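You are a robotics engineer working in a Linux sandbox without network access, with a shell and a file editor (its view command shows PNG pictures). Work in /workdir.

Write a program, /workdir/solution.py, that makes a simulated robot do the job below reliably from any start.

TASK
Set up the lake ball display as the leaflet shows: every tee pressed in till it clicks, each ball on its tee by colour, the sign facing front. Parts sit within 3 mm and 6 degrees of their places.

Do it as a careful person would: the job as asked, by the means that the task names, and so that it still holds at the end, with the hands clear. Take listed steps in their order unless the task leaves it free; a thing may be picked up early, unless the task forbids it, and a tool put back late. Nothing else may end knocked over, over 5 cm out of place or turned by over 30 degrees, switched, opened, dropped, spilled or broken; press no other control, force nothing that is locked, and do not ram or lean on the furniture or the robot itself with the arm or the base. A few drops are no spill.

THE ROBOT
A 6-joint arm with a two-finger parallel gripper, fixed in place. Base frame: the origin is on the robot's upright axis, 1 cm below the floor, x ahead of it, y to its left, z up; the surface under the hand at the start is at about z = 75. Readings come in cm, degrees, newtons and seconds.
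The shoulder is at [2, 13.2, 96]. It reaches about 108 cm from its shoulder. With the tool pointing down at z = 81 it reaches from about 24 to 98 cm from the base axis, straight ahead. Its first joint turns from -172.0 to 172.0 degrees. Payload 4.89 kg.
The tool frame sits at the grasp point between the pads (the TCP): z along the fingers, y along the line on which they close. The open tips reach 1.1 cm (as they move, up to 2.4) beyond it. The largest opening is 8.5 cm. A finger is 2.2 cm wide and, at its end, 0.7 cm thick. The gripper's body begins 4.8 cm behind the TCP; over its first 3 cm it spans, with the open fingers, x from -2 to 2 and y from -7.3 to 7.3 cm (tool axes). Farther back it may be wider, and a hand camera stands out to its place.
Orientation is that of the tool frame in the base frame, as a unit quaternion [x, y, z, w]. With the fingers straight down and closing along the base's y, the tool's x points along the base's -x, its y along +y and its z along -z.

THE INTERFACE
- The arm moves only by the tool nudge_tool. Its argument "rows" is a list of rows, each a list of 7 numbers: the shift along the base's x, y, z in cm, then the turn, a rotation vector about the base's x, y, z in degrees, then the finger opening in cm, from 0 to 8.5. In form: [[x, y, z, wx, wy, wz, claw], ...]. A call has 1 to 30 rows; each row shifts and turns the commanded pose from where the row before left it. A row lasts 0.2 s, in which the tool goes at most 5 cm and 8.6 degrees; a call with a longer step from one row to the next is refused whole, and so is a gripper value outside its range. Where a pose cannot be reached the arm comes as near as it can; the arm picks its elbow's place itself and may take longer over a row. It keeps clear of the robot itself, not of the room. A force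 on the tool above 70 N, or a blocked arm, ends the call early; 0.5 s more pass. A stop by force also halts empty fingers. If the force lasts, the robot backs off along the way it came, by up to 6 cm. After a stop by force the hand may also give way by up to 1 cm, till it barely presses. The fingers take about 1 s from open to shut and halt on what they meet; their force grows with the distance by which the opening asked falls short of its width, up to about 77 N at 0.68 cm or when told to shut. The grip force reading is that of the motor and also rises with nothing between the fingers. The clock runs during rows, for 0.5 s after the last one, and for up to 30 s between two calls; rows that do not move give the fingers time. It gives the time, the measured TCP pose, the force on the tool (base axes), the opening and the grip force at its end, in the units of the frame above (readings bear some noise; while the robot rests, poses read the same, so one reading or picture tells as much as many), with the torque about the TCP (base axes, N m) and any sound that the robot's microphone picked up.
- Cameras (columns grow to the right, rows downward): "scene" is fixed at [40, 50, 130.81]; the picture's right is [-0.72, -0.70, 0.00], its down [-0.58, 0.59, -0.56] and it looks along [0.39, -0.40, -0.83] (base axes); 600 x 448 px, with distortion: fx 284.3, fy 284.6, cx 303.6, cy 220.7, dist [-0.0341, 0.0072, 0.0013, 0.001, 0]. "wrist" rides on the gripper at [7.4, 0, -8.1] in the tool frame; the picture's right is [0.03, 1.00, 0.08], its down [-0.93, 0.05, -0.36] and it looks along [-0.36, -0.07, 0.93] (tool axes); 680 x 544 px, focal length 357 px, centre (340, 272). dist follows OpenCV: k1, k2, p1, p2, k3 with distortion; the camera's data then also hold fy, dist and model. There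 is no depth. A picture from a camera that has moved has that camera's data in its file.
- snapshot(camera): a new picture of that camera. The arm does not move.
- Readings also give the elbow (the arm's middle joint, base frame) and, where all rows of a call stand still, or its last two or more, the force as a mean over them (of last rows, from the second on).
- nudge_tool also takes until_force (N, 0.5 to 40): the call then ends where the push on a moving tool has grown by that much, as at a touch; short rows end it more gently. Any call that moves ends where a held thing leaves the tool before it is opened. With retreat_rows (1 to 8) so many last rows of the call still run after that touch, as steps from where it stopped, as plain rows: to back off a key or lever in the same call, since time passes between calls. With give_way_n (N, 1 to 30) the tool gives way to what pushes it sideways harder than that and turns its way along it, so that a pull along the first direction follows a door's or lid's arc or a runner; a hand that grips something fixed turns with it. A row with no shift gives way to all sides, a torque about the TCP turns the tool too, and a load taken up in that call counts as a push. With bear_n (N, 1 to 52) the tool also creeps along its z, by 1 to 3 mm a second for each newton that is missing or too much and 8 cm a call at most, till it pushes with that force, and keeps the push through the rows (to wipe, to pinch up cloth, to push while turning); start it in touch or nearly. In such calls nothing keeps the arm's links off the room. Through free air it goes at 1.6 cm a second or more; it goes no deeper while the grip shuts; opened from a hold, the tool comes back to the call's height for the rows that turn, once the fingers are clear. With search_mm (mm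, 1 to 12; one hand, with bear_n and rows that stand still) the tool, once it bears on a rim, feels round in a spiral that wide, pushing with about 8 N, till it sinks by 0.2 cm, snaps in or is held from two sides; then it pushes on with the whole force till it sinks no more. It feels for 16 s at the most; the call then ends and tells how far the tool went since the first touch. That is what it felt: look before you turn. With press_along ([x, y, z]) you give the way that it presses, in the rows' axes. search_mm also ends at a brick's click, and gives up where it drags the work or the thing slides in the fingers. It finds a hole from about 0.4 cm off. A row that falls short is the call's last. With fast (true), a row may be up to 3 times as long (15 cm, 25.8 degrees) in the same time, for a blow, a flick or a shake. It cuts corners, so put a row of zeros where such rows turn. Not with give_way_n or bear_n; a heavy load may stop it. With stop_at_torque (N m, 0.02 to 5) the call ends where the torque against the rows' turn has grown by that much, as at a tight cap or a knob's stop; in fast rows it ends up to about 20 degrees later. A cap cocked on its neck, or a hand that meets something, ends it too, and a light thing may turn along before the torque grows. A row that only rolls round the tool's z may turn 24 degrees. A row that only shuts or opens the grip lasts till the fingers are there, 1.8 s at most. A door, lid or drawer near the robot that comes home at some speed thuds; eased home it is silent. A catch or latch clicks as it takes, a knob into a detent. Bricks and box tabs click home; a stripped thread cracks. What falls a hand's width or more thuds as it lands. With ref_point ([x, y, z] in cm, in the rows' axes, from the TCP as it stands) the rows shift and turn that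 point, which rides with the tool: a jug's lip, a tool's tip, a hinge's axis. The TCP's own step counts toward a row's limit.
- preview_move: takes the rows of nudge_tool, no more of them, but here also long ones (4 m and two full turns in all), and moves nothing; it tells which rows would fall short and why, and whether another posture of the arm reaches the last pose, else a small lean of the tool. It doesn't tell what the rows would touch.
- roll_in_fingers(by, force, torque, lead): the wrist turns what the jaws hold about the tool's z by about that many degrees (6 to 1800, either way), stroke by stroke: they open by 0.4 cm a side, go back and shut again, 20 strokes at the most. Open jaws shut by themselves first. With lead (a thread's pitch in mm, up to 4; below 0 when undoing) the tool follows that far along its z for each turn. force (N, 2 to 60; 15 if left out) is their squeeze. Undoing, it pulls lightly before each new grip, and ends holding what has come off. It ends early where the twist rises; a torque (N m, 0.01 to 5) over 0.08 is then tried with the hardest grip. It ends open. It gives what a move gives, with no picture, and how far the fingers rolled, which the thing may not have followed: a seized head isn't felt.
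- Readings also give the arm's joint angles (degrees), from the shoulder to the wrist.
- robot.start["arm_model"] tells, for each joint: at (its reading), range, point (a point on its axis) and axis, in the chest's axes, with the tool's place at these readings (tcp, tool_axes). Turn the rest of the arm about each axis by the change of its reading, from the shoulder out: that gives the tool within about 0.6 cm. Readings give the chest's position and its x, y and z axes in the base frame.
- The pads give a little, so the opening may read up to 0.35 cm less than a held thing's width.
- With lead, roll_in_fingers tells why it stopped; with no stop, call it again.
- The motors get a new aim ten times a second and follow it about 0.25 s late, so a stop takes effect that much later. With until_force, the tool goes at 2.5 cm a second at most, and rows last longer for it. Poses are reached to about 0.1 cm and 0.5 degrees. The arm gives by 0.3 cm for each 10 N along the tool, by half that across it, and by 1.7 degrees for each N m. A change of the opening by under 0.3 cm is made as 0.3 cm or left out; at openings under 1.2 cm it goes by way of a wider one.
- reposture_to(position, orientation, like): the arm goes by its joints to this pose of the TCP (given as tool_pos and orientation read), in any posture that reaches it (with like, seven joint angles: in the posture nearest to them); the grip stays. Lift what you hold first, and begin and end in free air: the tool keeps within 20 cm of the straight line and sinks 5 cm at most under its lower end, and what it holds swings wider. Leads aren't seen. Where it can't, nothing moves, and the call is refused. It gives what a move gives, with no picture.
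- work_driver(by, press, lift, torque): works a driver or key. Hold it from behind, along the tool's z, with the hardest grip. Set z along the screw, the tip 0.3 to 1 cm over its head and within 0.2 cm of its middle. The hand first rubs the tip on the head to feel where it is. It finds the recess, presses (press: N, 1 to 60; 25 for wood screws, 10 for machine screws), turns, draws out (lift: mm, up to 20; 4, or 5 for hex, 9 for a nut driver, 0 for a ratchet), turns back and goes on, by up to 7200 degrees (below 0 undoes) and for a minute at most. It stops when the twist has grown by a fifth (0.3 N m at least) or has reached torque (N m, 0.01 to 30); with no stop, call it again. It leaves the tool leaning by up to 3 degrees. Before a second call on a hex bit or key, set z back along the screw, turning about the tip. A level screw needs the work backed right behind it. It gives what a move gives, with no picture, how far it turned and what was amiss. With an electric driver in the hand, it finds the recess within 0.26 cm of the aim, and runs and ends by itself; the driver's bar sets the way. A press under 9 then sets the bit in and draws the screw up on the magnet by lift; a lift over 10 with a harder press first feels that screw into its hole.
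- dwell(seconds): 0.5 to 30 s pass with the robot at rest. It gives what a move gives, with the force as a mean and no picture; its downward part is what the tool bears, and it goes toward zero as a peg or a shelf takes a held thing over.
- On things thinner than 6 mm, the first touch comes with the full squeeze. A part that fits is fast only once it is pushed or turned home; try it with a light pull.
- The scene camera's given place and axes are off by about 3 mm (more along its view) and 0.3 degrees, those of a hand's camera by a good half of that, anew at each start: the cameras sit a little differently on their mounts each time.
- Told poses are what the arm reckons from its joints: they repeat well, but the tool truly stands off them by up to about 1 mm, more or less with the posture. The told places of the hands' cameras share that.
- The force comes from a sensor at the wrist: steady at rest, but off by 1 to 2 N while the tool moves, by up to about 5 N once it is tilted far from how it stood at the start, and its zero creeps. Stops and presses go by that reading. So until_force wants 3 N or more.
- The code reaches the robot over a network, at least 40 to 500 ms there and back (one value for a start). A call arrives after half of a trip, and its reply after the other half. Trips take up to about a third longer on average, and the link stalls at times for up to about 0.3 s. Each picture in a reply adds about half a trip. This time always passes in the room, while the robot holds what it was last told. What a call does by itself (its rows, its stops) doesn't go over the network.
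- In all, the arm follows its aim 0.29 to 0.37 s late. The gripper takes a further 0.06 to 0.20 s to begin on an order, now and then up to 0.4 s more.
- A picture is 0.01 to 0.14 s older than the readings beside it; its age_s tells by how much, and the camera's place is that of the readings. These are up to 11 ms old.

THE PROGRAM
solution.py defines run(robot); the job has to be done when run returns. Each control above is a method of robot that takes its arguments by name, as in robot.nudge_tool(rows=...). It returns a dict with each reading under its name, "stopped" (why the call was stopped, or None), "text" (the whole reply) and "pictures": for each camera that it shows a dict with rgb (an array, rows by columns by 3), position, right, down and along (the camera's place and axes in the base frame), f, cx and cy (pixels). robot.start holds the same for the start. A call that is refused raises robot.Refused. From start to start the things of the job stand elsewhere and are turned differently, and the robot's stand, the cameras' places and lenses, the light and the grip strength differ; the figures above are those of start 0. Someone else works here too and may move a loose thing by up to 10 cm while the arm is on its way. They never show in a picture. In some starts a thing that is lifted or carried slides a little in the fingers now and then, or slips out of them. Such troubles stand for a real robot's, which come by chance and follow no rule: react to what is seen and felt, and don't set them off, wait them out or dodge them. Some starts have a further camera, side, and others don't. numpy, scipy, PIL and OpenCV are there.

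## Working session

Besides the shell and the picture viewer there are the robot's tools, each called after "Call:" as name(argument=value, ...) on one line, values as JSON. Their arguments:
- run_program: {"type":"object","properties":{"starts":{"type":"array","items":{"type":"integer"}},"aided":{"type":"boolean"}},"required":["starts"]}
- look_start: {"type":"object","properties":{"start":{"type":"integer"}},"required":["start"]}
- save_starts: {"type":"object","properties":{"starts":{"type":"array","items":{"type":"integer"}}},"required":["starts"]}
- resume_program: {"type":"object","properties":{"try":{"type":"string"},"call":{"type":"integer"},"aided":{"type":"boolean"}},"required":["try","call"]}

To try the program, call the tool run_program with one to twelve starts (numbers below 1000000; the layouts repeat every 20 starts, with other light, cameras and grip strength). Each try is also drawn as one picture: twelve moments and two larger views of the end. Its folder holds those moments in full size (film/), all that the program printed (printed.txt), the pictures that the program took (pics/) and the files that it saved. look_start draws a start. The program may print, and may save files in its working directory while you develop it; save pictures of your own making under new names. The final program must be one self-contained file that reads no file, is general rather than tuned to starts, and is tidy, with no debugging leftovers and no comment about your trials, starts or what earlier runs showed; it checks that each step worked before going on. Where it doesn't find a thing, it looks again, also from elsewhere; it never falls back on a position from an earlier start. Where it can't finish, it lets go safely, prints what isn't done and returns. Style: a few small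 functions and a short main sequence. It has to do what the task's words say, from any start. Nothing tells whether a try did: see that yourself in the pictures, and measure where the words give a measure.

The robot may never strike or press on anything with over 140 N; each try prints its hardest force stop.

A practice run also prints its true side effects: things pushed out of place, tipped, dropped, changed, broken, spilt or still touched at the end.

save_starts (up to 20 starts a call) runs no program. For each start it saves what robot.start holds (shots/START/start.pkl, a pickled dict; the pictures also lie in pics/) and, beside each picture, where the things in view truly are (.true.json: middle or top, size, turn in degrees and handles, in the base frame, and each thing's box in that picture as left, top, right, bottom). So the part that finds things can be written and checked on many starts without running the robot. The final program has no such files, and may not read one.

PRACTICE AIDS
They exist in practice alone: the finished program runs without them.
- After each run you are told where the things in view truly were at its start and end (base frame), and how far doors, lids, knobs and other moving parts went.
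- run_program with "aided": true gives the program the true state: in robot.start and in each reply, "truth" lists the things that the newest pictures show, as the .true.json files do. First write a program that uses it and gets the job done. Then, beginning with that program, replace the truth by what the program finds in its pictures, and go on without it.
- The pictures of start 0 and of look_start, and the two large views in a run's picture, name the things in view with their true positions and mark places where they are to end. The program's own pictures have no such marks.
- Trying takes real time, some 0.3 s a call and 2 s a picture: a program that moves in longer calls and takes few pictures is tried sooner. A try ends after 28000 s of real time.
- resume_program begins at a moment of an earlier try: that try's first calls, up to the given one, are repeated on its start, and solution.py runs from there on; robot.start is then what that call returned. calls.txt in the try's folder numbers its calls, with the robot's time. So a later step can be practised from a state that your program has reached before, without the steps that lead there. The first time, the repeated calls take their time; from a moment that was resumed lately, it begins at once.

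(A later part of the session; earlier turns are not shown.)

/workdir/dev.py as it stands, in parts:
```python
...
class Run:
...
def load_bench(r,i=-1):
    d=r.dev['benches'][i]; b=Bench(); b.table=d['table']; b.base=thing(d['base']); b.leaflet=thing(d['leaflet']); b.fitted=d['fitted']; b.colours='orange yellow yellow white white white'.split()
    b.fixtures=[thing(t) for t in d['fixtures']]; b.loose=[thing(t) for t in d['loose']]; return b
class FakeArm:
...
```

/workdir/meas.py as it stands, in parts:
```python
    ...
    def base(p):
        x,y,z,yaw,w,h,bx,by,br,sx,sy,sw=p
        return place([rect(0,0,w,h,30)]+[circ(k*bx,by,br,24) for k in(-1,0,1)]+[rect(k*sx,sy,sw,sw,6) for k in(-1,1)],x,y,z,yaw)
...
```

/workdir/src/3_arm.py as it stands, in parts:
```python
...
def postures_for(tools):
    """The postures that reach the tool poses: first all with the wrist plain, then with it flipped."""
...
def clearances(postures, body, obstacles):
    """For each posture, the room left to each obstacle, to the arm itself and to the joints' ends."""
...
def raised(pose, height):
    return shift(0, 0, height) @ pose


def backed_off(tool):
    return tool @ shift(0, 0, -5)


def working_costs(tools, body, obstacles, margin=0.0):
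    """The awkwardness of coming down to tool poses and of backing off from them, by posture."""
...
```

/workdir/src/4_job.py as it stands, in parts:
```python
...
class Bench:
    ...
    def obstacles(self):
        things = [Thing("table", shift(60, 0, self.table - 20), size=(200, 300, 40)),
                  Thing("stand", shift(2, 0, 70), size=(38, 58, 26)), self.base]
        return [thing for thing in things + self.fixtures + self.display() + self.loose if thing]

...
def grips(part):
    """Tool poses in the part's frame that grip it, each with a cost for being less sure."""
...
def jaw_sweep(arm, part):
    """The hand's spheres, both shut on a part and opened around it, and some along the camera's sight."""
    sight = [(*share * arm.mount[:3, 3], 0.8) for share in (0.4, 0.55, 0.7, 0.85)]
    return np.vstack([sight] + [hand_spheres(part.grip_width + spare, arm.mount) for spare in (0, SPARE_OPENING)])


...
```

Call:
run_program(starts=[700,701,702,703,704,705,706,707,708,709,718,719])

```text
start 700: the program ran to its end; ended at 643 s after 319 calls; force stops 0; side effects: none; picture: runs/030_start700/film.png
truly, at the start (base frame, cm): display base middle [69.7, 15.9, 76.8], turned -115.0 degrees; long step middle [76.9, -13.7, 76.0], turned -141.0 degrees; tall step middle [64.7, -4.4, 77.1], turned 168.0 degrees; sample ball middle [70.6, 51.1, 77.7], turned -64.0 degrees; sample ball middle [79.4, 48.1, 77.7], turned -39.0 degrees; sample ball middle [76.4, 39.2, 77.7], turned -14.0 degrees; sample ball middle [73.5, 45.2, 77.7], turned 11.0 degrees; sample ball middle [82.4, 42.2, 77.7], turned 36.0 degrees; sample ball middle [76.5, 54.0, 77.7], turned 61.0 degrees; sign post middle [55.6, -20.7, 75.7], turned -126.0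 degrees; sign post middle [74.8, -32.7, 75.7], turned -63.0 degrees; price sign middle [47.9, -3.4, 76.5], turned 59.0 degrees; castle tee middle [56.2, 51.5, 77.3], turned -64.0 degrees; castle tee middle [55.9, 47.6, 77.3], turned -95.0 degrees; castle tee middle [55.6, 43.6, 77.3], turned 147.0 degrees; castle tee middle [60.4, 51.2, 77.3], turned 4.0 degrees
truly, at the end (base frame, cm): display base middle [69.7, 15.9, 76.8], turned -115.0 degrees; long step middle [68.1, 16.6, 78.3], turned -115.0 degrees; tall step middle [73.1, 14.2, 79.4], turned -115.0 degrees; sample ball middle [66.5, 25.8, 81.6], turned -117.0 degrees; sample ball middle [63.3, 18.9, 81.6], turned -49.0 degrees; sample ball middle [60.0, 12.1, 81.6], turned -7.0 degrees; sample ball middle [69.8, 20.0, 83.7], turned -14.0 degrees; sample ball middle [66.5, 13.1, 83.7], turned 42.0 degrees; sample ball middle [73.1, 14.2, 85.8], turned -24.0 degrees; sign post middle [73.6, 5.1, 83.0], turned 65.0 degrees; sign post middle [80.5, 19.7, 83.0], turned 65.0 degrees; price sign middle [77.1, 12.4, 90.7], turned -115.0 degrees; castle tee middle [63.3, 18.9, 77.7], turned -1.0 degrees; castle tee middle [60.0, 12.1, 77.7], turned -131.0 degrees; castle tee middle [69.8, 20.0, 79.8], turned 61.0 degrees; castle tee middle [66.5, 13.1, 79.8], turned -18.0 degrees
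The display is set up.

start 701: the program ran to its end; ended at 740 s after 346 calls; force stops 0; side effects: none; picture: runs/030_start701/film.png
truly, at the start (base frame, cm): display base middle [47.5, 12.1, 75.8], turned -4.0 degrees; long step middle [59.6, -14.7, 75.0], turned -139.0 degrees; tall step middle [28.8, -11.6, 76.0], turned -127.0 degrees; sample ball middle [55.0, 47.2, 76.7], turned -101.0 degrees; sample ball middle [60.2, 39.5, 76.7], turned -76.0 degrees; sample ball middle [52.6, 34.2, 76.7], turned -51.0 degrees; sample ball middle [53.8, 40.7, 76.7], turned -26.0 degrees; sample ball middle [59.0, 33.0, 76.7], turned -1.0 degrees; sample ball middle [61.5, 45.9, 76.7], turned 24.0 degrees; sign post middle [51.6, -27.4, 74.7], turned -76.0 degrees; sign post middle [48.5, -34.2, 74.7], turned -83.0 degrees; price sign middle [41.2, -13.1, 75.3], turned -73.0 degrees; castle tee middle [39.2, 44.3, 76.3], turned -135.0 degrees; castle tee middle [36.3, 41.4, 76.3], turned 140.0 degrees; castle tee middle [33.4, 38.5, 76.3], turned -135.0 degrees; castle tee middle [42.2, 41.2, 76.3], turned 115.0 degrees
truly, at the end (base frame, cm): display base middle [47.5, 12.1, 75.8], turned -4.0 degrees; long step middle [47.3, 10.4, 77.3], turned 176.0 degrees; tall step middle [47.7, 16.0, 78.4], turned 176.0 degrees; sample ball middle [54.7, 4.3, 80.7], turned -134.0 degrees; sample ball middle [46.9, 4.8, 80.7], turned -110.0 degrees; sample ball middle [39.1, 5.4, 80.7], turned -115.0 degrees; sample ball middle [43.4, 10.7, 82.9], turned -60.0 degrees; sample ball middle [51.2, 10.1, 82.9], turned -20.0 degrees; sample ball middle [47.7, 16.0, 85.0], turned -9.0 degrees; sign post middle [39.8, 21.1, 82.1], turned -4.0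 degrees; sign post middle [56.3, 19.9, 82.1], turned 176.0 degrees; price sign middle [48.0, 20.6, 90.0], turned -4.0 degrees; castle tee middle [51.2, 10.1, 78.8], turned -125.0 degrees; castle tee middle [39.1, 5.4, 76.7], turned 65.0 degrees; castle tee middle [47.7, 16.0, 81.0], turned -125.0 degrees; castle tee middle [43.4, 10.7, 78.8], turned -105.0 degrees
The display is set up.

start 702: the program ran to its end; ended at 667 s after 335 calls; force stops 0; side effects: none; picture: runs/030_start702/film.png
truly, at the start (base frame, cm): display base middle [51.9, 20.4, 76.9], turned -89.0 degrees; long step middle [32.3, 13.7, 76.1], turned -84.0 degrees; tall step middle [52.9, 0.3, 77.2], turned 177.0 degrees; sample ball middle [43.6, 56.3, 77.9], turned -80.0 degrees; sample ball middle [51.3, 51.0, 77.9], turned -55.0 degrees; sample ball middle [46.0, 43.3, 77.9], turned -30.0 degrees; sample ball middle [44.8, 49.8, 77.9], turned -5.0 degrees; sample ball middle [52.5, 44.5, 77.9], turned 20.0 degrees; sample ball middle [50.1, 57.5, 77.9], turned 45.0 degrees; sign post middle [62.7, -12.0, 75.8], turned -72.0 degrees; sign post middle [56.7, -6.8, 75.8], turned -63.0 degrees; price sign middle [39.8, -9.7, 76.5], turned 66.0 degrees; castle tee middle [31.3, 51.7, 77.4], turned -121.0 degrees; castle tee middle [31.2, 47.5, 77.4], turned -86.0 degrees; castle tee middle [31.2, 43.3, 77.4], turned -62.0 degrees; castle tee middle [35.7, 51.6, 77.4], turned -54.0 degrees
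truly, at the end (base frame, cm): display base middle [51.9, 20.5, 76.9], turned -89.0 degrees; long step middle [50.1, 20.5, 78.5], turned -89.0 degrees; tall step middle [55.9, 20.6, 79.6], turned -89.0 degrees; sample ball middle [44.6, 12.4, 82.0], turned -96.0 degrees; sample ball middle [44.5, 20.4, 82.0], turned -69.0 degrees; sample ball middle [44.3, 28.4, 82.0], turned -113.0 degrees; sample ball middle [50.1, 24.5, 84.2], turned -64.0 degrees; sample ball middle [50.2, 16.5, 84.2], turned -9.0 degrees; sample ball middle [55.9, 20.6, 86.4], turned -88.0 degrees; sign post middle [60.3, 29.2, 83.4], turned 91.0 degrees; sign post middle [60.7, 12.1, 83.4], turned 91.0 degrees; price sign middle [60.5, 20.7, 91.5], turned -89.0 degrees; castle tee middle [55.9, 20.6, 82.2], turned -163.0 degrees; castle tee middle [50.1, 24.5, 80.0], turned -144.0 degrees; castle tee middle [44.3, 28.4, 77.8], turned -92.0 degrees; castle tee middle [44.6, 12.4, 77.8], turned -173.0 degrees
The display is set up.

start 703: the program ran to its end; ended at 737 s after 346 calls; force stops 0; side effects: none; picture: runs/030_start703/film.png
truly, at the start (base frame, cm): display base middle [64.5, 18.9, 76.7], turned -11.0 degrees; long step middle [82.7, -0.6, 75.9], turned 55.0 degrees; tall step middle [68.7, -5.9, 76.9], turned -65.0 degrees; sample ball middle [58.3, 52.1, 77.6], turned -50.0 degrees; sample ball middle [67.1, 50.3, 77.6], turned -30.0 degrees; sample ball middle [65.6, 41.5, 77.6], turned -11.0 degrees; sample ball middle [62.0, 46.8, 77.6], turned 20.0 degrees; sample ball middle [70.7, 45.1, 77.6], turned 46.0 degrees; sample ball middle [63.4, 55.6, 77.6], turned 69.0 degrees; sign post middle [78.7, -16.4, 75.6], turned -70.0 degrees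; sign post middle [81.9, -24.6, 75.6], turned -84.0 degrees; price sign middle [54.8, -10.2, 76.2], turned 49.0 degrees; castle tee middle [40.9, 44.9, 77.2], turned 116.0 degrees; castle tee middle [43.1, 41.5, 77.2], turned -39.0 degrees; castle tee middle [45.3, 38.1, 77.2], turned 32.0 degrees; castle tee middle [44.4, 47.2, 77.2], turned 110.0 degrees
truly, at the end (base frame, cm): display base middle [64.6, 18.9, 76.7], turned -11.0 degrees; long step middle [64.2, 17.2, 78.2], turned 169.0 degrees; tall step middle [65.3, 22.6, 79.2], turned -11.0 degrees; sample ball middle [70.7, 10.3, 81.6], turned -76.0 degrees; sample ball middle [63.1, 11.8, 81.6], turned -57.0 degrees; sample ball middle [55.6, 13.3, 81.6], turned -66.0 degrees; sample ball middle [60.4, 18.0, 83.7], turned -83.0 degrees; sample ball middle [68.0, 16.5, 83.7], turned 64.0 degrees; sample ball middle [65.3, 22.6, 85.8], turned -18.0 degrees; sign post middle [74.3, 25.5, 83.0], turned 169.0 degrees; sign post middle [58.1, 28.6, 83.0], turned -11.0 degrees; price sign middle [66.2, 27.1, 90.8], turned -11.0 degrees; castle tee middle [70.7, 10.3, 77.6], turned 75.0 degrees; castle tee middle [63.1, 11.8, 77.6], turned -80.0 degrees; castle tee middle [65.3, 22.6, 81.8], turned 86.0 degrees; castle tee middle [68.0, 16.5, 79.7], turned 153.0 degrees
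The display is set up.

start 704: the program ran to its end; ended at 692 s after 319 calls; force stops 0; side effects: none; picture: runs/030_start704/film.png
truly, at the start (base frame, cm): display base middle [54.6, 24.7, 76.1], turned 21.0 degrees; long step middle [83.8, -1.2, 75.3], turned -178.0 degrees; tall step middle [75.5, 20.1, 76.4], turned 96.0 degrees; sample ball middle [64.5, 60.2, 76.9], turned -73.0 degrees; sample ball middle [72.4, 55.5, 76.9], turned -50.0 degrees; sample ball middle [67.9, 47.5, 76.9], turned -26.0 degrees; sample ball middle [66.2, 53.8, 76.9], turned 0.0 degrees; sample ball middle [74.1, 49.2, 76.9], turned 23.0 degrees; sample ball middle [70.8, 61.8, 76.9], turned 52.0 degrees; sign post middle [71.3, -13.5, 75.1], turned -80.0 degrees; sign post middle [75.3, -19.4, 75.1], turned -89.0 degrees; price sign middle [49.8, -10.5, 75.7], turned 76.0 degrees; castle tee middle [40.1, 50.9, 76.6], turned 48.0 degrees; castle tee middle [38.6, 45.8, 76.6], turned 44.0 degrees; castle tee middle [41.2, 43.2, 76.6], turned -82.0 degrees; castle tee middle [44.1, 51.5, 76.6], turned -44.0 degrees
truly, at the end (base frame, cm): display base middle [54.6, 24.7, 76.1], turned 21.0 degrees; long step middle [55.1, 23.2, 77.6], turned -159.0 degrees; tall step middle [53.2, 28.2, 78.6], turned 22.0 degrees; sample ball middle [50.2, 15.6, 80.8], turned -142.0 degrees; sample ball middle [64.0, 21.0, 80.8], turned -58.0 degrees; sample ball middle [57.1, 18.3, 80.8], turned -35.0 degrees; sample ball middle [51.7, 21.9, 82.8], turned -54.0 degrees; sample ball middle [58.6, 24.5, 82.8], turned 15.0 degrees; sample ball middle [53.2, 28.2, 84.8], turned 72.0 degrees; sign post middle [59.0, 35.0, 82.1], turned 21.0 degrees; sign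 post middle [44.3, 29.2, 82.1], turned -159.0 degrees; price sign middle [51.7, 32.2, 89.6], turned 21.0 degrees; castle tee middle [53.2, 28.2, 81.0], turned 24.0 degrees; castle tee middle [51.7, 21.9, 79.0], turned 4.0 degrees; castle tee middle [57.1, 18.3, 77.0], turned -136.0 degrees; castle tee middle [50.2, 15.6, 77.0], turned -82.0 degrees
The display is set up.

start 705: the program ran to its end; ended at 706 s after 346 calls; force stops 0; side effects: none; picture: runs/030_start705/film.png
truly, at the start (base frame, cm): display base middle [53.1, 18.5, 76.3], turned -73.0 degrees; long step middle [56.2, -11.1, 75.5], turned -160.0 degrees; tall step middle [33.9, 17.2, 76.6], turned 138.0 degrees; sample ball middle [47.1, 55.5, 77.2], turned -92.0 degrees; sample ball middle [53.4, 48.6, 77.2], turned -67.0 degrees; sample ball middle [46.6, 42.3, 77.2], turned -42.0 degrees; sample ball middle [46.8, 48.9, 77.2], turned -17.0 degrees; sample ball middle [53.2, 42.0, 77.2], turned 8.0 degrees; sample ball middle [53.7, 55.2, 77.2], turned 33.0 degrees; sign post middle [58.3, -22.7, 75.2], turned -79.0 degrees; sign post middle [42.8, -27.6, 75.2], turned -84.0 degrees; price sign middle [36.4, -4.7, 75.9], turned 81.0 degrees; castle tee middle [32.7, 50.7, 76.8], turned 151.0 degrees; castle tee middle [30.6, 47.4, 76.8], turned 162.0 degrees; castle tee middle [28.4, 44.1, 76.8], turned -123.0 degrees; castle tee middle [36.2, 48.5, 76.8], turned 20.0 degrees
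truly, at the end (base frame, cm): display base middle [53.1, 18.6, 76.3], turned -73.0 degrees; long step middle [51.5, 18.1, 77.8], turned -73.0 degrees; tall step middle [56.8, 19.7, 78.8], turned 107.0 degrees; sample ball middle [48.6, 9.3, 81.1], turned -120.0 degrees; sample ball middle [46.4, 16.5, 81.1], turned -80.0 degrees; sample ball middle [44.2, 23.7, 81.1], turned -99.0 degrees; sample ball middle [52.6, 14.5, 83.2], turned -30.0 degrees; sample ball middle [50.4, 21.7, 83.2], turned -35.0 degrees; sample ball middle [56.8, 19.7, 85.2], turned 5.0 degrees; sign post middle [63.2, 13.3, 82.5], turned 107.0 degrees; sign post middle [58.6, 28.6, 82.5], turned 107.0 degrees; price sign middle [60.9, 21.0, 90.1], turned -73.0 degrees; castle tee middle [44.2, 23.7, 77.2], turned 78.0 degrees; castle tee middle [56.8, 19.7, 81.3], turned -166.0 degrees; castle tee middle [52.6, 14.5, 79.3], turned 85.0 degrees; castle tee middle [50.4, 21.7, 79.3], turned -142.0 degrees
The display is set up.

start 706: the program ran to its end; ended at 988 s after 450 calls; force stops 0; side effects: none; picture: runs/030_start706/film.png
truly, at the start (base frame, cm): display base middle [54.1, 22.8, 76.3], turned -81.0 degrees; long step middle [63.0, -1.6, 75.4], turned -83.0 degrees; tall step middle [70.6, 7.9, 76.5], turned -99.0 degrees; sample ball middle [60.8, 56.3, 77.2], turned -88.0 degrees; sample ball middle [67.6, 49.9, 77.2], turned -63.0 degrees; sample ball middle [61.2, 43.1, 77.2], turned -38.0 degrees; sample ball middle [61.0, 49.7, 77.2], turned -13.0 degrees; sample ball middle [67.8, 43.3, 77.2], turned 12.0 degrees; sample ball middle [67.4, 56.5, 77.2], turned 37.0 degrees; sign post middle [63.3, -17.0, 75.1], turned -91.0 degrees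; sign post middle [74.8, -25.0, 75.1], turned -56.0 degrees; price sign middle [48.5, -4.8, 75.8], turned 56.0 degrees; castle tee middle [46.7, 54.0, 76.8], turned 115.0 degrees; castle tee middle [45.8, 49.9, 76.8], turned 47.0 degrees; castle tee middle [44.8, 45.8, 76.8], turned -103.0 degrees; castle tee middle [51.0, 53.0, 76.8], turned 84.0 degrees
truly, at the end (base frame, cm): display base middle [54.1, 22.8, 76.3], turned -81.0 degrees; long step middle [52.4, 22.5, 77.8], turned -81.0 degrees; tall step middle [58.1, 23.4, 78.9], turned -81.0 degrees; sample ball middle [45.5, 29.5, 81.3], turned -53.0 degrees; sample ball middle [48.0, 13.7, 81.3], turned -76.0 degrees; sample ball middle [46.7, 21.6, 81.3], turned 1.0 degrees; sample ball middle [51.8, 26.4, 83.5], turned -49.0 degrees; sample ball middle [53.0, 18.5, 83.5], turned -55.0 degrees; sample ball middle [58.1, 23.4, 85.7], turned -74.0 degrees; sign post middle [61.3, 32.5, 82.8], turned 99.0 degrees; sign post middle [63.9, 15.8, 82.8], turned 99.0 degrees; price sign middle [62.6, 24.1, 90.8], turned -81.0 degrees; castle tee middle [51.8, 26.4, 79.4], turned 10.0 degrees; castle tee middle [58.1, 23.4, 81.6], turned -125.0 degrees; castle tee middle [45.5, 29.5, 77.2], turned 62.0 degrees; castle tee middle [53.0, 18.5, 79.4], turned -131.0 degrees
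The display is set up.

start 707: the program ran to its end; ended at 822 s after 357 calls; force stops 0; side effects: none; picture: runs/030_start707/film.png
truly, at the start (base frame, cm): display base middle [52.1, 19.0, 76.6], turned 99.0 degrees; long step middle [57.2, -6.1, 75.8], turned -13.0 degrees; tall step middle [31.3, 15.3, 76.9], turned 131.0 degrees; sample ball middle [42.8, 50.0, 77.5], turned -50.0 degrees; sample ball middle [51.8, 49.0, 77.5], turned -25.0 degrees; sample ball middle [51.2, 39.9, 77.5], turned 0.0 degrees; sample ball middle [47.0, 45.0, 77.5], turned 25.0 degrees; sample ball middle [56.0, 43.9, 77.5], turned 50.0 degrees; sample ball middle [47.5, 54.0, 77.5], turned 75.0 degrees; sign post middle [63.9, -16.1, 75.6], turned -53.0 degrees; sign post middle [48.3, -21.6, 75.6], turned -38.0 degrees; price sign middle [35.4, -3.8, 76.4], turned 99.0 degrees; castle tee middle [24.1, 49.5, 77.1], turned -54.0 degrees; castle tee middle [26.5, 46.4, 77.1], turned -53.0 degrees; castle tee middle [28.8, 43.3, 77.1], turned -112.0 degrees; castle tee middle [27.4, 51.9, 77.1], turned -53.0 degrees
truly, at the end (base frame, cm): display base middle [52.1, 19.0, 76.6], turned 99.0 degrees; long step middle [53.8, 19.2, 78.1], turned 99.0 degrees; tall step middle [48.5, 18.4, 79.1], turned 99.0 degrees; sample ball middle [42.8, 50.0, 77.5], turned -50.0 degrees; sample ball middle [51.8, 49.0, 77.5], turned -25.0 degrees; sample ball middle [51.2, 39.9, 77.5], turned 0.0 degrees; sample ball middle [47.0, 45.0, 77.5], turned 25.0 degrees; sample ball middle [56.0, 43.9, 77.5], turned 50.0 degrees; sample ball middle [47.5, 54.0, 77.5], turned 75.0 degrees; sign post middle [53.3, 4.2, 75.6], turned 6.0 degrees; sign post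 middle [45.6, 9.9, 82.6], turned -81.0 degrees; price sign middle [35.4, -3.8, 76.4], turned 99.0 degrees; castle tee middle [60.2, 12.8, 77.5], turned -30.0 degrees; castle tee middle [59.0, 20.1, 77.5], turned -90.0 degrees; castle tee middle [54.4, 15.6, 79.5], turned 167.0 degrees; castle tee middle [57.8, 27.4, 77.5], turned -13.0 degrees
Not done: post 2 is not in place; sign 1 is not in place; ball 1 is not in place; ball 2 is not in place; ball 3 is not in place; ball 4 is not in place; ball 5 is not in place; ball 6 is not in place; stopped because there is no room to grip it

start 708: the program ran to its end; ended at 661 s after 355 calls; force stops 0; side effects: none; picture: runs/030_start708/film.png
truly, at the start (base frame, cm): display base middle [45.3, 12.3, 76.2], turned -170.0 degrees; long step middle [69.3, -14.2, 75.4], turned -170.0 degrees; tall step middle [53.3, -7.7, 76.4], turned 29.0 degrees; sample ball middle [55.0, 52.6, 77.1], turned -101.0 degrees; sample ball middle [60.2, 44.8, 77.1], turned -76.0 degrees; sample ball middle [52.4, 39.6, 77.1], turned -52.0 degrees; sample ball middle [53.7, 46.1, 77.1], turned -26.0 degrees; sample ball middle [58.9, 38.3, 77.1], turned -1.0 degrees; sample ball middle [61.5, 51.3, 77.1], turned 24.0 degrees; sign post middle [51.1, -14.8, 75.1], turned -71.0 degrees; sign post middle [53.1, -24.6, 75.1], turned -106.0 degrees; price sign middle [36.1, -14.8, 75.8], turned 98.0 degrees; castle tee middle [35.2, 38.6, 76.7], turned -84.0 degrees; castle tee middle [35.6, 34.6, 76.7], turned 74.0 degrees; castle tee middle [36.0, 30.7, 76.7], turned -84.0 degrees; castle tee middle [39.3, 39.0, 76.7], turned 84.0 degrees
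truly, at the end (base frame, cm): display base middle [45.3, 12.3, 76.2], turned -170.0 degrees; long step middle [45.0, 14.0, 77.7], turned 10.0 degrees; tall step middle [45.9, 8.6, 78.7], turned 11.0 degrees; sample ball middle [36.7, 17.9, 80.9], turned -121.0 degrees; sample ball middle [44.0, 19.2, 80.9], turned -93.0 degrees; sample ball middle [51.4, 20.6, 80.9], turned -119.0 degrees; sample ball middle [41.3, 13.3, 83.0], turned -30.0 degrees; sample ball middle [48.7, 14.6, 83.0], turned -37.0 degrees; sample ball middle [45.9, 8.6, 85.1], turned 4.0 degrees; sign post middle [54.5, 5.8, 82.3], turned -170.0 degrees; sign post middle [38.8, 3.0, 82.3], turned -170.0 degrees; price sign middle [46.6, 4.4, 89.8], turned -170.0 degrees; castle tee middle [48.7, 14.6, 79.1], turned 56.0 degrees; castle tee middle [44.0, 19.2, 77.1], turned -136.0 degrees; castle tee middle [45.9, 8.6, 81.2], turned 48.0 degrees; castle tee middle [41.3, 13.3, 79.1], turned 167.0 degrees
The display is set up.

start 709: the program ran to its end; ended at 721 s after 353 calls; force stops 0; side effects: none; picture: runs/030_start709/film.png
truly, at the start (base frame, cm): display base middle [72.6, 19.1, 75.7], turned -17.0 degrees; long step middle [69.1, -9.3, 74.9], turned -102.0 degrees; tall step middle [82.1, -13.0, 76.0], turned 24.0 degrees; sample ball middle [77.7, 50.6, 76.7], turned -98.0 degrees; sample ball middle [82.9, 43.2, 76.7], turned -73.0 degrees; sample ball middle [75.8, 37.7, 76.7], turned -50.0 degrees; sample ball middle [76.8, 44.1, 76.7], turned -23.0 degrees; sample ball middle [82.0, 36.7, 76.7], turned 2.0 degrees; sample ball middle [83.9, 49.7, 76.7], turned 26.0 degrees; sign post middle [57.5, -18.0, 74.6], turned -112.0 degrees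; sign post middle [58.2, -25.9, 74.6], turned -104.0 degrees; price sign middle [51.3, 0.1, 75.3], turned 66.0 degrees; castle tee middle [64.1, 51.1, 76.2], turned 124.0 degrees; castle tee middle [62.6, 44.7, 76.2], turned -72.0 degrees; castle tee middle [60.6, 41.1, 76.2], turned -167.0 degrees; castle tee middle [68.3, 46.3, 76.2], turned -118.0 degrees
truly, at the end (base frame, cm): display base middle [72.6, 19.1, 75.7], turned -17.0 degrees; long step middle [72.1, 17.4, 77.2], turned -17.0 degrees; tall step middle [73.8, 22.8, 78.3], turned -17.0 degrees; sample ball middle [70.4, 12.1, 80.6], turned -130.0 degrees; sample ball middle [77.9, 9.8, 80.6], turned -92.0 degrees; sample ball middle [63.0, 14.4, 80.6], turned -126.0 degrees; sample ball middle [68.3, 18.6, 82.8], turned -27.0 degrees; sample ball middle [75.8, 16.3, 82.8], turned -14.0 degrees; sample ball middle [73.8, 22.8, 84.9], turned 53.0 degrees; sign post middle [83.0, 24.6, 82.1], turned 163.0 degrees; sign post middle [67.2, 29.6, 82.1], turned 163.0 degrees; price sign middle [75.1, 27.1, 89.9], turned -17.0 degrees; castle tee middle [70.4, 12.1, 76.6], turned -104.0 degrees; castle tee middle [63.0, 14.4, 76.6], turned 176.0 degrees; castle tee middle [75.8, 16.3, 78.7], turned -135.0 degrees; castle tee middle [73.8, 22.8, 80.9], turned -78.0 degrees
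The display is set up.

start 718: the program ran to its end; ended at 633 s after 322 calls; force stops 0; side effects: none; picture: runs/030_start718/film.png
truly, at the start (base frame, cm): display base middle [57.5, 16.2, 75.8], turned -11.0 degrees; long step middle [69.0, -19.1, 75.0], turned 103.0 degrees; tall step middle [37.5, -12.4, 76.1], turned -119.0 degrees; sample ball middle [76.8, 44.9, 76.7], turned -103.0 degrees; sample ball middle [81.8, 37.0, 76.7], turned -78.0 degrees; sample ball middle [73.8, 32.1, 76.7], turned -53.0 degrees; sample ball middle [75.3, 38.5, 76.7], turned -28.0 degrees; sample ball middle [80.3, 30.6, 76.7], turned -3.0 degrees; sample ball middle [83.3, 43.4, 76.7], turned 22.0 degrees; sign post middle [45.4, -27.1, 74.8], turned -99.0 degrees; sign post middle [59.8, -36.8, 74.8], turned -94.0 degrees; price sign middle [51.5, -13.6, 75.5], turned -110.0 degrees; castle tee middle [64.6, 44.4, 76.3], turned -141.0 degrees; castle tee middle [61.9, 41.4, 76.3], turned 12.0 degrees; castle tee middle [59.3, 38.5, 76.3], turned 33.0 degrees; castle tee middle [67.7, 41.6, 76.3], turned 157.0 degrees
truly, at the end (base frame, cm): display base middle [57.6, 16.2, 75.8], turned -11.0 degrees; long step middle [57.2, 14.6, 77.3], turned 169.0 degrees; tall step middle [58.3, 20.0, 78.3], turned -11.0 degrees; sample ball middle [56.1, 9.3, 80.6], turned -128.0 degrees; sample ball middle [63.5, 7.8, 80.6], turned -89.0 degrees; sample ball middle [48.8, 10.8, 80.6], turned -110.0 degrees; sample ball middle [60.9, 13.8, 82.7], turned -39.0 degrees; sample ball middle [53.5, 15.3, 82.7], turned -45.0 degrees; sample ball middle [58.3, 20.0, 84.7], turned -20.0 degrees; sign post middle [51.3, 25.8, 82.0], turned -12.0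 degrees; sign post middle [67.0, 22.6, 82.0], turned -12.0 degrees; price sign middle [59.2, 24.2, 89.6], turned -11.0 degrees; castle tee middle [63.5, 7.8, 76.7], turned -114.0 degrees; castle tee middle [60.9, 13.8, 78.8], turned 16.0 degrees; castle tee middle [56.1, 9.3, 76.7], turned 7.0 degrees; castle tee middle [53.5, 15.3, 78.8], turned 133.0 degrees
The display is set up.

start 719: the program ran to its end; ended at 729 s after 359 calls; force stops 0; side effects: none; picture: runs/030_start719/film.png
truly, at the start (base frame, cm): display base middle [60.7, 17.1, 74.9], turned -78.0 degrees; long step middle [67.1, -3.7, 74.1], turned 1.0 degrees; tall step middle [51.2, -33.8, 75.2], turned 105.0 degrees; sample ball middle [67.8, 57.6, 75.8], turned -84.0 degrees; sample ball middle [75.0, 51.8, 75.8], turned -59.0 degrees; sample ball middle [69.2, 44.5, 75.8], turned -34.0 degrees; sample ball middle [68.5, 51.1, 75.8], turned -9.0 degrees; sample ball middle [75.7, 45.2, 75.8], turned 16.0 degrees; sample ball middle [74.3, 58.3, 75.8], turned 41.0 degrees; sign post middle [60.7, -12.6, 73.9], turned -101.0 degrees; sign post middle [64.6, -24.9, 73.9], turned -80.0 degrees; price sign middle [46.3, -10.6, 74.6], turned 72.0 degrees; castle tee middle [54.1, 48.1, 75.4], turned -90.0 degrees; castle tee middle [54.1, 44.2, 75.4], turned -174.0 degrees; castle tee middle [54.1, 40.3, 75.4], turned 46.0 degrees; castle tee middle [58.2, 48.1, 75.4], turned -19.0 degrees
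truly, at the end (base frame, cm): display base middle [60.7, 17.1, 74.9], turned -79.0 degrees; long step middle [59.1, 16.7, 76.4], turned 102.0 degrees; tall step middle [64.4, 17.8, 77.4], turned 102.0 degrees; sample ball middle [55.4, 8.4, 79.6], turned -99.0 degrees; sample ball middle [53.9, 15.7, 79.6], turned -67.0 degrees; sample ball middle [52.4, 23.0, 79.6], turned -101.0 degrees; sample ball middle [59.8, 13.1, 81.6], turned -31.0 degrees; sample ball middle [58.3, 20.3, 81.6], turned -33.0 degrees; sample ball middle [64.4, 17.8, 83.7], turned 22.0 degrees; sign post middle [70.1, 10.9, 81.0], turned 102.0 degrees; sign post middle [67.0, 26.4, 81.0], turned 102.0 degrees; price sign middle [68.5, 18.7, 88.4], turned -79.0 degrees; castle tee middle [53.9, 15.7, 75.8], turned 168.0 degrees; castle tee middle [64.4, 17.8, 79.9], turned 28.0 degrees; castle tee middle [58.3, 20.3, 77.8], turned -66.0 degrees; castle tee middle [59.8, 13.1, 77.8], turned 40.0 degrees
The display is set up.
```

```bash
cd /workdir; python rep.py 030; cat > t.py <<'E'
from dev import *
r=Run('030_start707'); b=load_bench(r,-1); arm=FakeArm(r)
part=b.loose.pop(0); print(part.pose, inv(b.base.pose)@part.pose, b.base.half)
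E
python t.py; python dev.py 030_start707 -1 -2
```

```text
030_start700 grip 18 lo1 ta1 te1/10 te1/9 te1/10 te1/9 te1/10 te1/10 po1 po1 si1c ba1 ba1 ba1 ba1 ba1 ba1 [319] cpu 38.94
     [267] in hand 0.75 [0.05 0.01 0.35] [ 0. -0.  0.] 0.35 ba
030_start701 grip 61 lo1 ta1 te1/26 te1/27 te1/26 te1/27 te1/28 te1/25 po1 po2 si1cc ba1 ba1 ba1 ba1 ba1 ba1 [346] cpu 38.79
030_start702 grip 49 lo1 ta1 te1/24 te1/39 te1/26 te1/38 te1/26 te1/27 po2 po1 si1c ba1 ba1 ba1 ba1 ba1 ba1 [335] cpu 32.78
030_start703 grip 24 lo1 ta1 te1/24 te1/26 te1/24 te1/25 te1/26 te1/24 po0 po2 po1 si1c ba1 ba1 ba1 ba1 ba1 ba1 [346] cpu 51.81
     [179] SETBACK fit ('post', 0) it is no longer where it was
030_start704 grip 32 lo1 ta1 te1/24 te1/28 te1/25 te1/29 te1/26 te1/24 po1 po1 si1c ba1 ba1 ba1 ba1 ba1 ba1 [319] cpu 36.87
     [267] in hand 0.78 [-0.04  0.01 -0.38] [0. 0. 0.] 0.38 ba
030_start705 grip 86 lo1 ta1 te1/47 te1/48 te1/50 te1/49 te1/47 te1/47 po2 po1 si1c ba1 ba1 ba1 ba1 ba1 ba1 [346] cpu 36.55
030_start706 grip 21 lo1 ta0 ta0 ta1 te1/24 te1/27 te1/24 te1/28 te1/26 te1/27 po0 po1 po1 si0 si1c ba1 ba1 ba1 ba1 ba1 ba1 [450] cpu 73.9
     [34] check ('long step', 0) [(0.48, ([-0.02, -0.06, -0.04]))]
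     [40] !! stopped in row 6: the held thing left the tool; the commanded pose is now the measured one
     [40] SETBACK fit ('tall step', 0) it slipped out of the fingers
     [63] !! stopped in row 6: the held thing left the tool; the commanded pose is now the measured one
     [63] SETBACK fit ('tall step', 0) it slipped out of the fingers
     [232] !! stopped in row 6: the held thing left the tool; the commanded pose is now the measured one
     [232] SETBACK fit ('post', 0) it slipped out of the fingers
     [297] !! stopped in row 5: the held thing left the tool; the commanded pose is now the measured one
     [297] SETBACK fit ('sign', 0) it slipped out of the fingers
     [322] SETBACK fit ('sign', 0) it lies aslant
     [426] in hand 0.8 [-0.04 -0.01 -0.31] [-0.  0.  0.] 0.31 ba
030_start707 grip 36 lo1 ta1 te1/27 te1/25 te1/25 te1/39 te1/27 te1/26 po1 po0 [357] cpu 89.8
     [42] in hand 0.79 [-0.05 -0.04  0.42] [ 0.19 -0.72  0.  ] 0.45 ta
     [210] !! heard: thud stopped in row 11: the held thing left the tool; the commanded pose is now the measured one
     [210] SETBACK fit ('post', 1) it slipped out of the fingers
     [231] SETBACK fit ('post', 1) there is no room to grip it
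     [252] SETBACK fit ('post', 1) there is no room to grip it
     [273] SETBACK fit ('post', 1) there is no room to grip it
     [294] SETBACK fit ('post', 1) there is no room to grip it
     [315] SETBACK fit ('post', 1) there is no room to grip it
     [336] SETBACK fit ('post', 1) there is no room to grip it
     [357] SETBACK fit ('post', 1) there is no room to grip it
030_start708 grip 55 lo0 lo1 ta2 te1/26 te1/26 te1/38 te1/25 te1/27 te1/39 po1 po3 si1c ba1 ba1 ba1 ba1 ba1 ba1 [355] cpu 41.27
     [30] SETBACK fit ('long step', 0) the fingers met something
030_start709 grip 31 lo1 ta1 te1 te1 te1/8 te1/9 te1/9 te1 po0 po1 po1 si1c ba1 ba1 ba1 ba1 ba1 ba1 [353] cpu 71.7
     [158] SETBACK fit ('post', 0) it is no longer where it was
     [233] SETBACK fit ('ball', 0) there is no room to grip it
     [277] SETBACK fit ('ball', 2) it is not to be seen
030_start718 grip 34 lo1 ta1 te1/23 te1/25 te1/26 te1/26 te1/26 te1/26 po1 po1 si1c ba1 ba1 ba1 ba1 ba1 ba1 [322] cpu 36.64
030_start719 grip 30 lo1 ta1 te1/36 te1/47 te1/38 te1/38 te1/38 te1/39 po1 po1 si1cc ba1 ba1 ba1 ba1 ba1 ba1 [359] cpu 40.01
     [28] in hand 0.75 [-0.04 -0.04  0.42] [ 0.03 -0.06 -0.3 ] 0.43 lo
     [255] SETBACK fit ('ball', 0) it is not to be seen
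     [279] in hand 0.82 [-0.04 -0.06 -0.29] [-0.  0. -0.] 0.29 ba
[[ 0.   -0.12 -0.99 53.38]
 [-0.    0.99 -0.12  4.17]
 [ 1.    0.    0.   75.62]
 [ 0.    0.    0.    1.  ]] [[ -0.     1.     0.04 -14.78]
 [  0.    -0.04   1.     1.21]
 [  1.     0.     0.    -0.33]
 [  0.     0.     0.     1.  ]] [12.    9.69  1.06]
```

View /workdir/v/a.png

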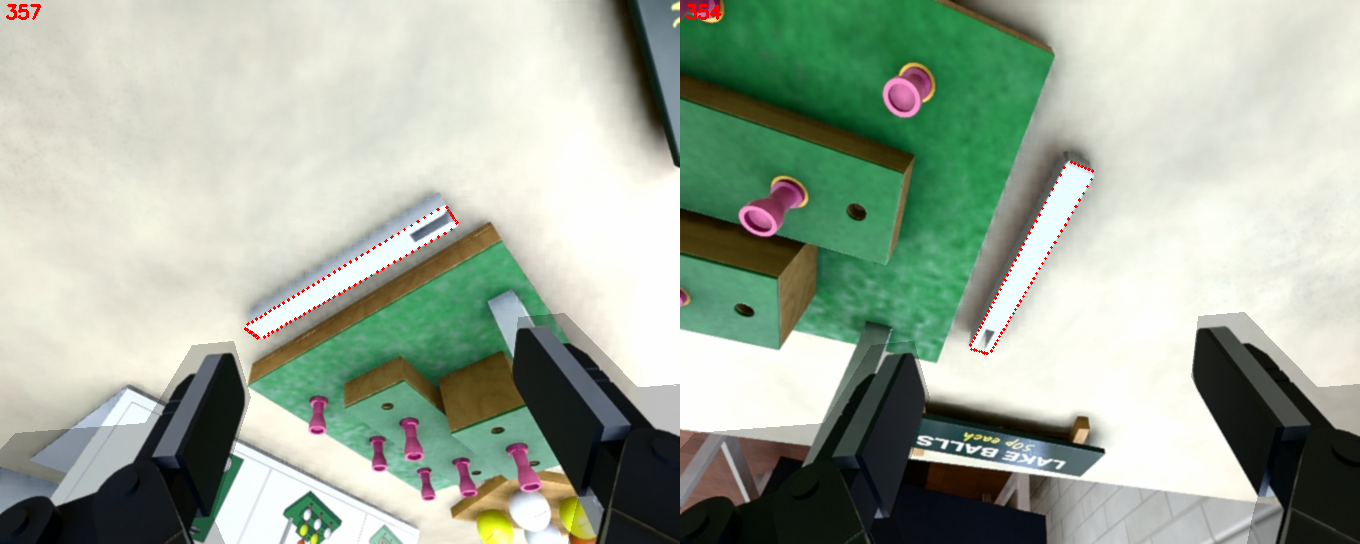

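```bash
cd /workdir && cat > t.py <<'E'
from dev import *
r=Run('030_start707'); b=load_bench(r,-1); arm=FakeArm(r)
part=b.loose.pop(0); print([(t.kind,t.middle) for t in b.loose])
poses,costs=grips(part); tools=part.pose@poses; P=postures_for(tools)
obs=b.obstacles()
w=working_costs(tools,jaw_sweep(arm,part),obs); print((w<np.inf).sum())
names=[t.kind for t in obs]+['own']+['j%d'%i for i in range(6)]
for i in range(len(poses)):
    if tools[i][2,2]<-0.3 and abs(tools[i][2,1])<0.1 and i%2==0:
        rooms=np.min([clearances(postures_for(t[None])[:1],jaw_sweep(arm,part),obs)[0] for t in (tools[i],raised(tools[i],5),backed_off(tools[i]))],0)
        print(i,poses[i][:3,3],poses[i][:3,2],round(w[i],1),round(w[i+1],1),names[rooms.argmin()],round(rooms.min(),2))
E
python t.py
```

```text
[('sign', array([35.39, -3.89, 76.24])), ('ball', array([51.22, 39.82, 77.55])), ('ball', array([46.96, 44.88, 77.53])), ('ball', array([42.73, 49.91, 77.57])), ('ball', array([51.72, 48.87, 77.55])), ('ball', array([47.48, 53.85, 77.66])), ('ball', array([55.97, 43.83, 77.57]))]
0
0 [ 1.67  0.   -0.33] [-0.5   0.   -0.87] inf inf j3 -7.16
2 [ 1.95  0.   -0.55] [-0.71  0.   -0.71] inf inf post -0.85
4 [ 2.17  0.   -0.83] [-0.87  0.   -0.5 ] inf inf post -0.54
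6 [ 2.3   0.   -1.15] [-0.97  0.   -0.26] inf inf base -0.04
8 [ 2.35  0.   -1.5 ] [-1.  0. -0.] inf inf base -0.03
10 [1.67 0.   1.17] [-0.5   0.   -0.87] inf inf j1 -19.84
12 [1.95 0.   0.95] [-0.71  0.   -0.71] inf inf j2 -2.1
14 [2.17 0.   0.67] [-0.87  0.   -0.5 ] inf inf post -0.84
16 [2.3  0.   0.35] [-0.97  0.   -0.26] inf inf base -0.09
18 [2.35 0.   0.  ] [-1.  0. -0.] inf inf base -0.08
20 [1.67 0.   2.67] [-0.5   0.   -0.87] inf inf j1 -23.06
22 [1.95 0.   2.45] [-0.71  0.   -0.71] inf inf j2 -3.43
24 [2.17 0.   2.17] [-0.87  0.   -0.5 ] inf inf post -0.85
26 [2.3  0.   1.85] [-0.97  0.   -0.26] inf inf post -0.34
28 [2.35 0.   1.5 ] [-1.  0. -0.] inf inf base -0.14
30 [1.67 0.   4.17] [-0.5   0.   -0.87] inf inf j1 -27.4
32 [1.95 0.   3.95] [-0.71  0.   -0.71] inf inf j2 -4.81
34 [2.17 0.   3.67] [-0.87  0.   -0.5 ] inf inf post -0.81
36 [2.3  0.   3.35] [-0.97  0.   -0.26] inf inf post -0.83
38 [2.35 0.   3.  ] [-1.  0. -0.] inf inf base -0.2
40 [1.67 0.   7.17] [-0.5   0.   -0.87] inf inf j1 -78.46
42 [1.95 0.   6.95] [-0.71  0.   -0.71] inf inf j2 -9.5
44 [2.17 0.   6.67] [-0.87  0.   -0.5 ] inf inf j2 -2.98
46 [2.3  0.   6.35] [-0.97  0.   -0.26] inf inf post -0.84
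48 [2.35 0.   6.  ] [-1.  0. -0.] inf inf post -0.81
```

```bash
cd /workdir && grep -H "slipped out" runs/0[123]*/log.txt | sed 's/runs.//; s/.log.txt//' | awk '{print $1,$4,$5}' | tr '\n' ';'; echo; grep -H "no longer where\|met something\|not in its place\|grip missed" runs/02[367]*/log.txt runs/030*/log.txt | sed 's/runs.//; s/.log.txt//; s/SETBACK fit//' | tr '\n' ';'; sed -n '/^def push_flat/,/^def take/p' src/4_job.py
```

```text
018_start220:[26] ('long step',;018_start220:[63] ('tall step',;019_start305:[279] ('sign', 0);023_start425:[238] ('sign', 0);025_start8:[88] ('tall step',;026_start510:[187] ('post', 0);026_start547:[28] ('long step',;027_start601:[43] ('tall step',;027_start601:[209] ('post', 0);027_start605:[233] ('post', 1);029_start601:[80] ('post', 1);030_start706:[40] ('tall step',;030_start706:[63] ('tall step',;030_start706:[232] ('post', 0);030_start706:[297] ('sign', 0);030_start707:[210] ('post', 1);
023_start413:[251]  ('sign', 0) it is not in its place;023_start419:[221]  ('post', 0) it is no longer where it was;026_start507:[215]  ('post', 1) it is no longer where it was;026_start513:[171]  ('tee', 5) the fingers met something;026_start513:[197]  ('tee', 5) the fingers met something;026_start513:[223]  ('tee', 5) the fingers met something;026_start533:[161]  ('tee', 5) the fingers met something;027_start610:[23]  ('long step', 0) it is no longer where it was;030_start703:[179]  ('post', 0) it is no longer where it was;030_start708:[30]  ('long step', 0) the fingers met something;030_start709:[158]  ('post', 0) it is no longer where it was;def push_flat(arm, bench, sign):
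    """Pushes the sign off whatever its long edge leans on, with the shut finger tips."""
    uphill = unit(sign.pose[:3, 2] * sign.pose[2, 2] * (1, 1, 0))
    x, y, _ = sign.middle + (sign.half[2] + 1.6) * uphill
    heights, sides = np.array(list(product((1.4, 2.6), (-1, 1)))).T
    tools = np.array([frame((x, y, bench.table + height + finger_tip(0)), -Z, side * np.cross(uphill, Z))
                      for height, side in zip(heights, sides)])
    arm.set_claw(0)
    costs = working_costs(tools, arm.body(), bench.obstacles()) + 8 * np.tile(heights, 2)
    tool = tools[arm.reach_any(raised(tools, HOVER), bench.obstacles(), costs, margin=0)]
    if arm.move(tool, step=0.3, until_force=5):
        arm.move(shift(*-4.5 * uphill) @ tool, step=0.4, until_force=8)
    arm.move(raised(arm.tool, HOVER), step=1)


def take(arm, bench, part, grip, posture):
```

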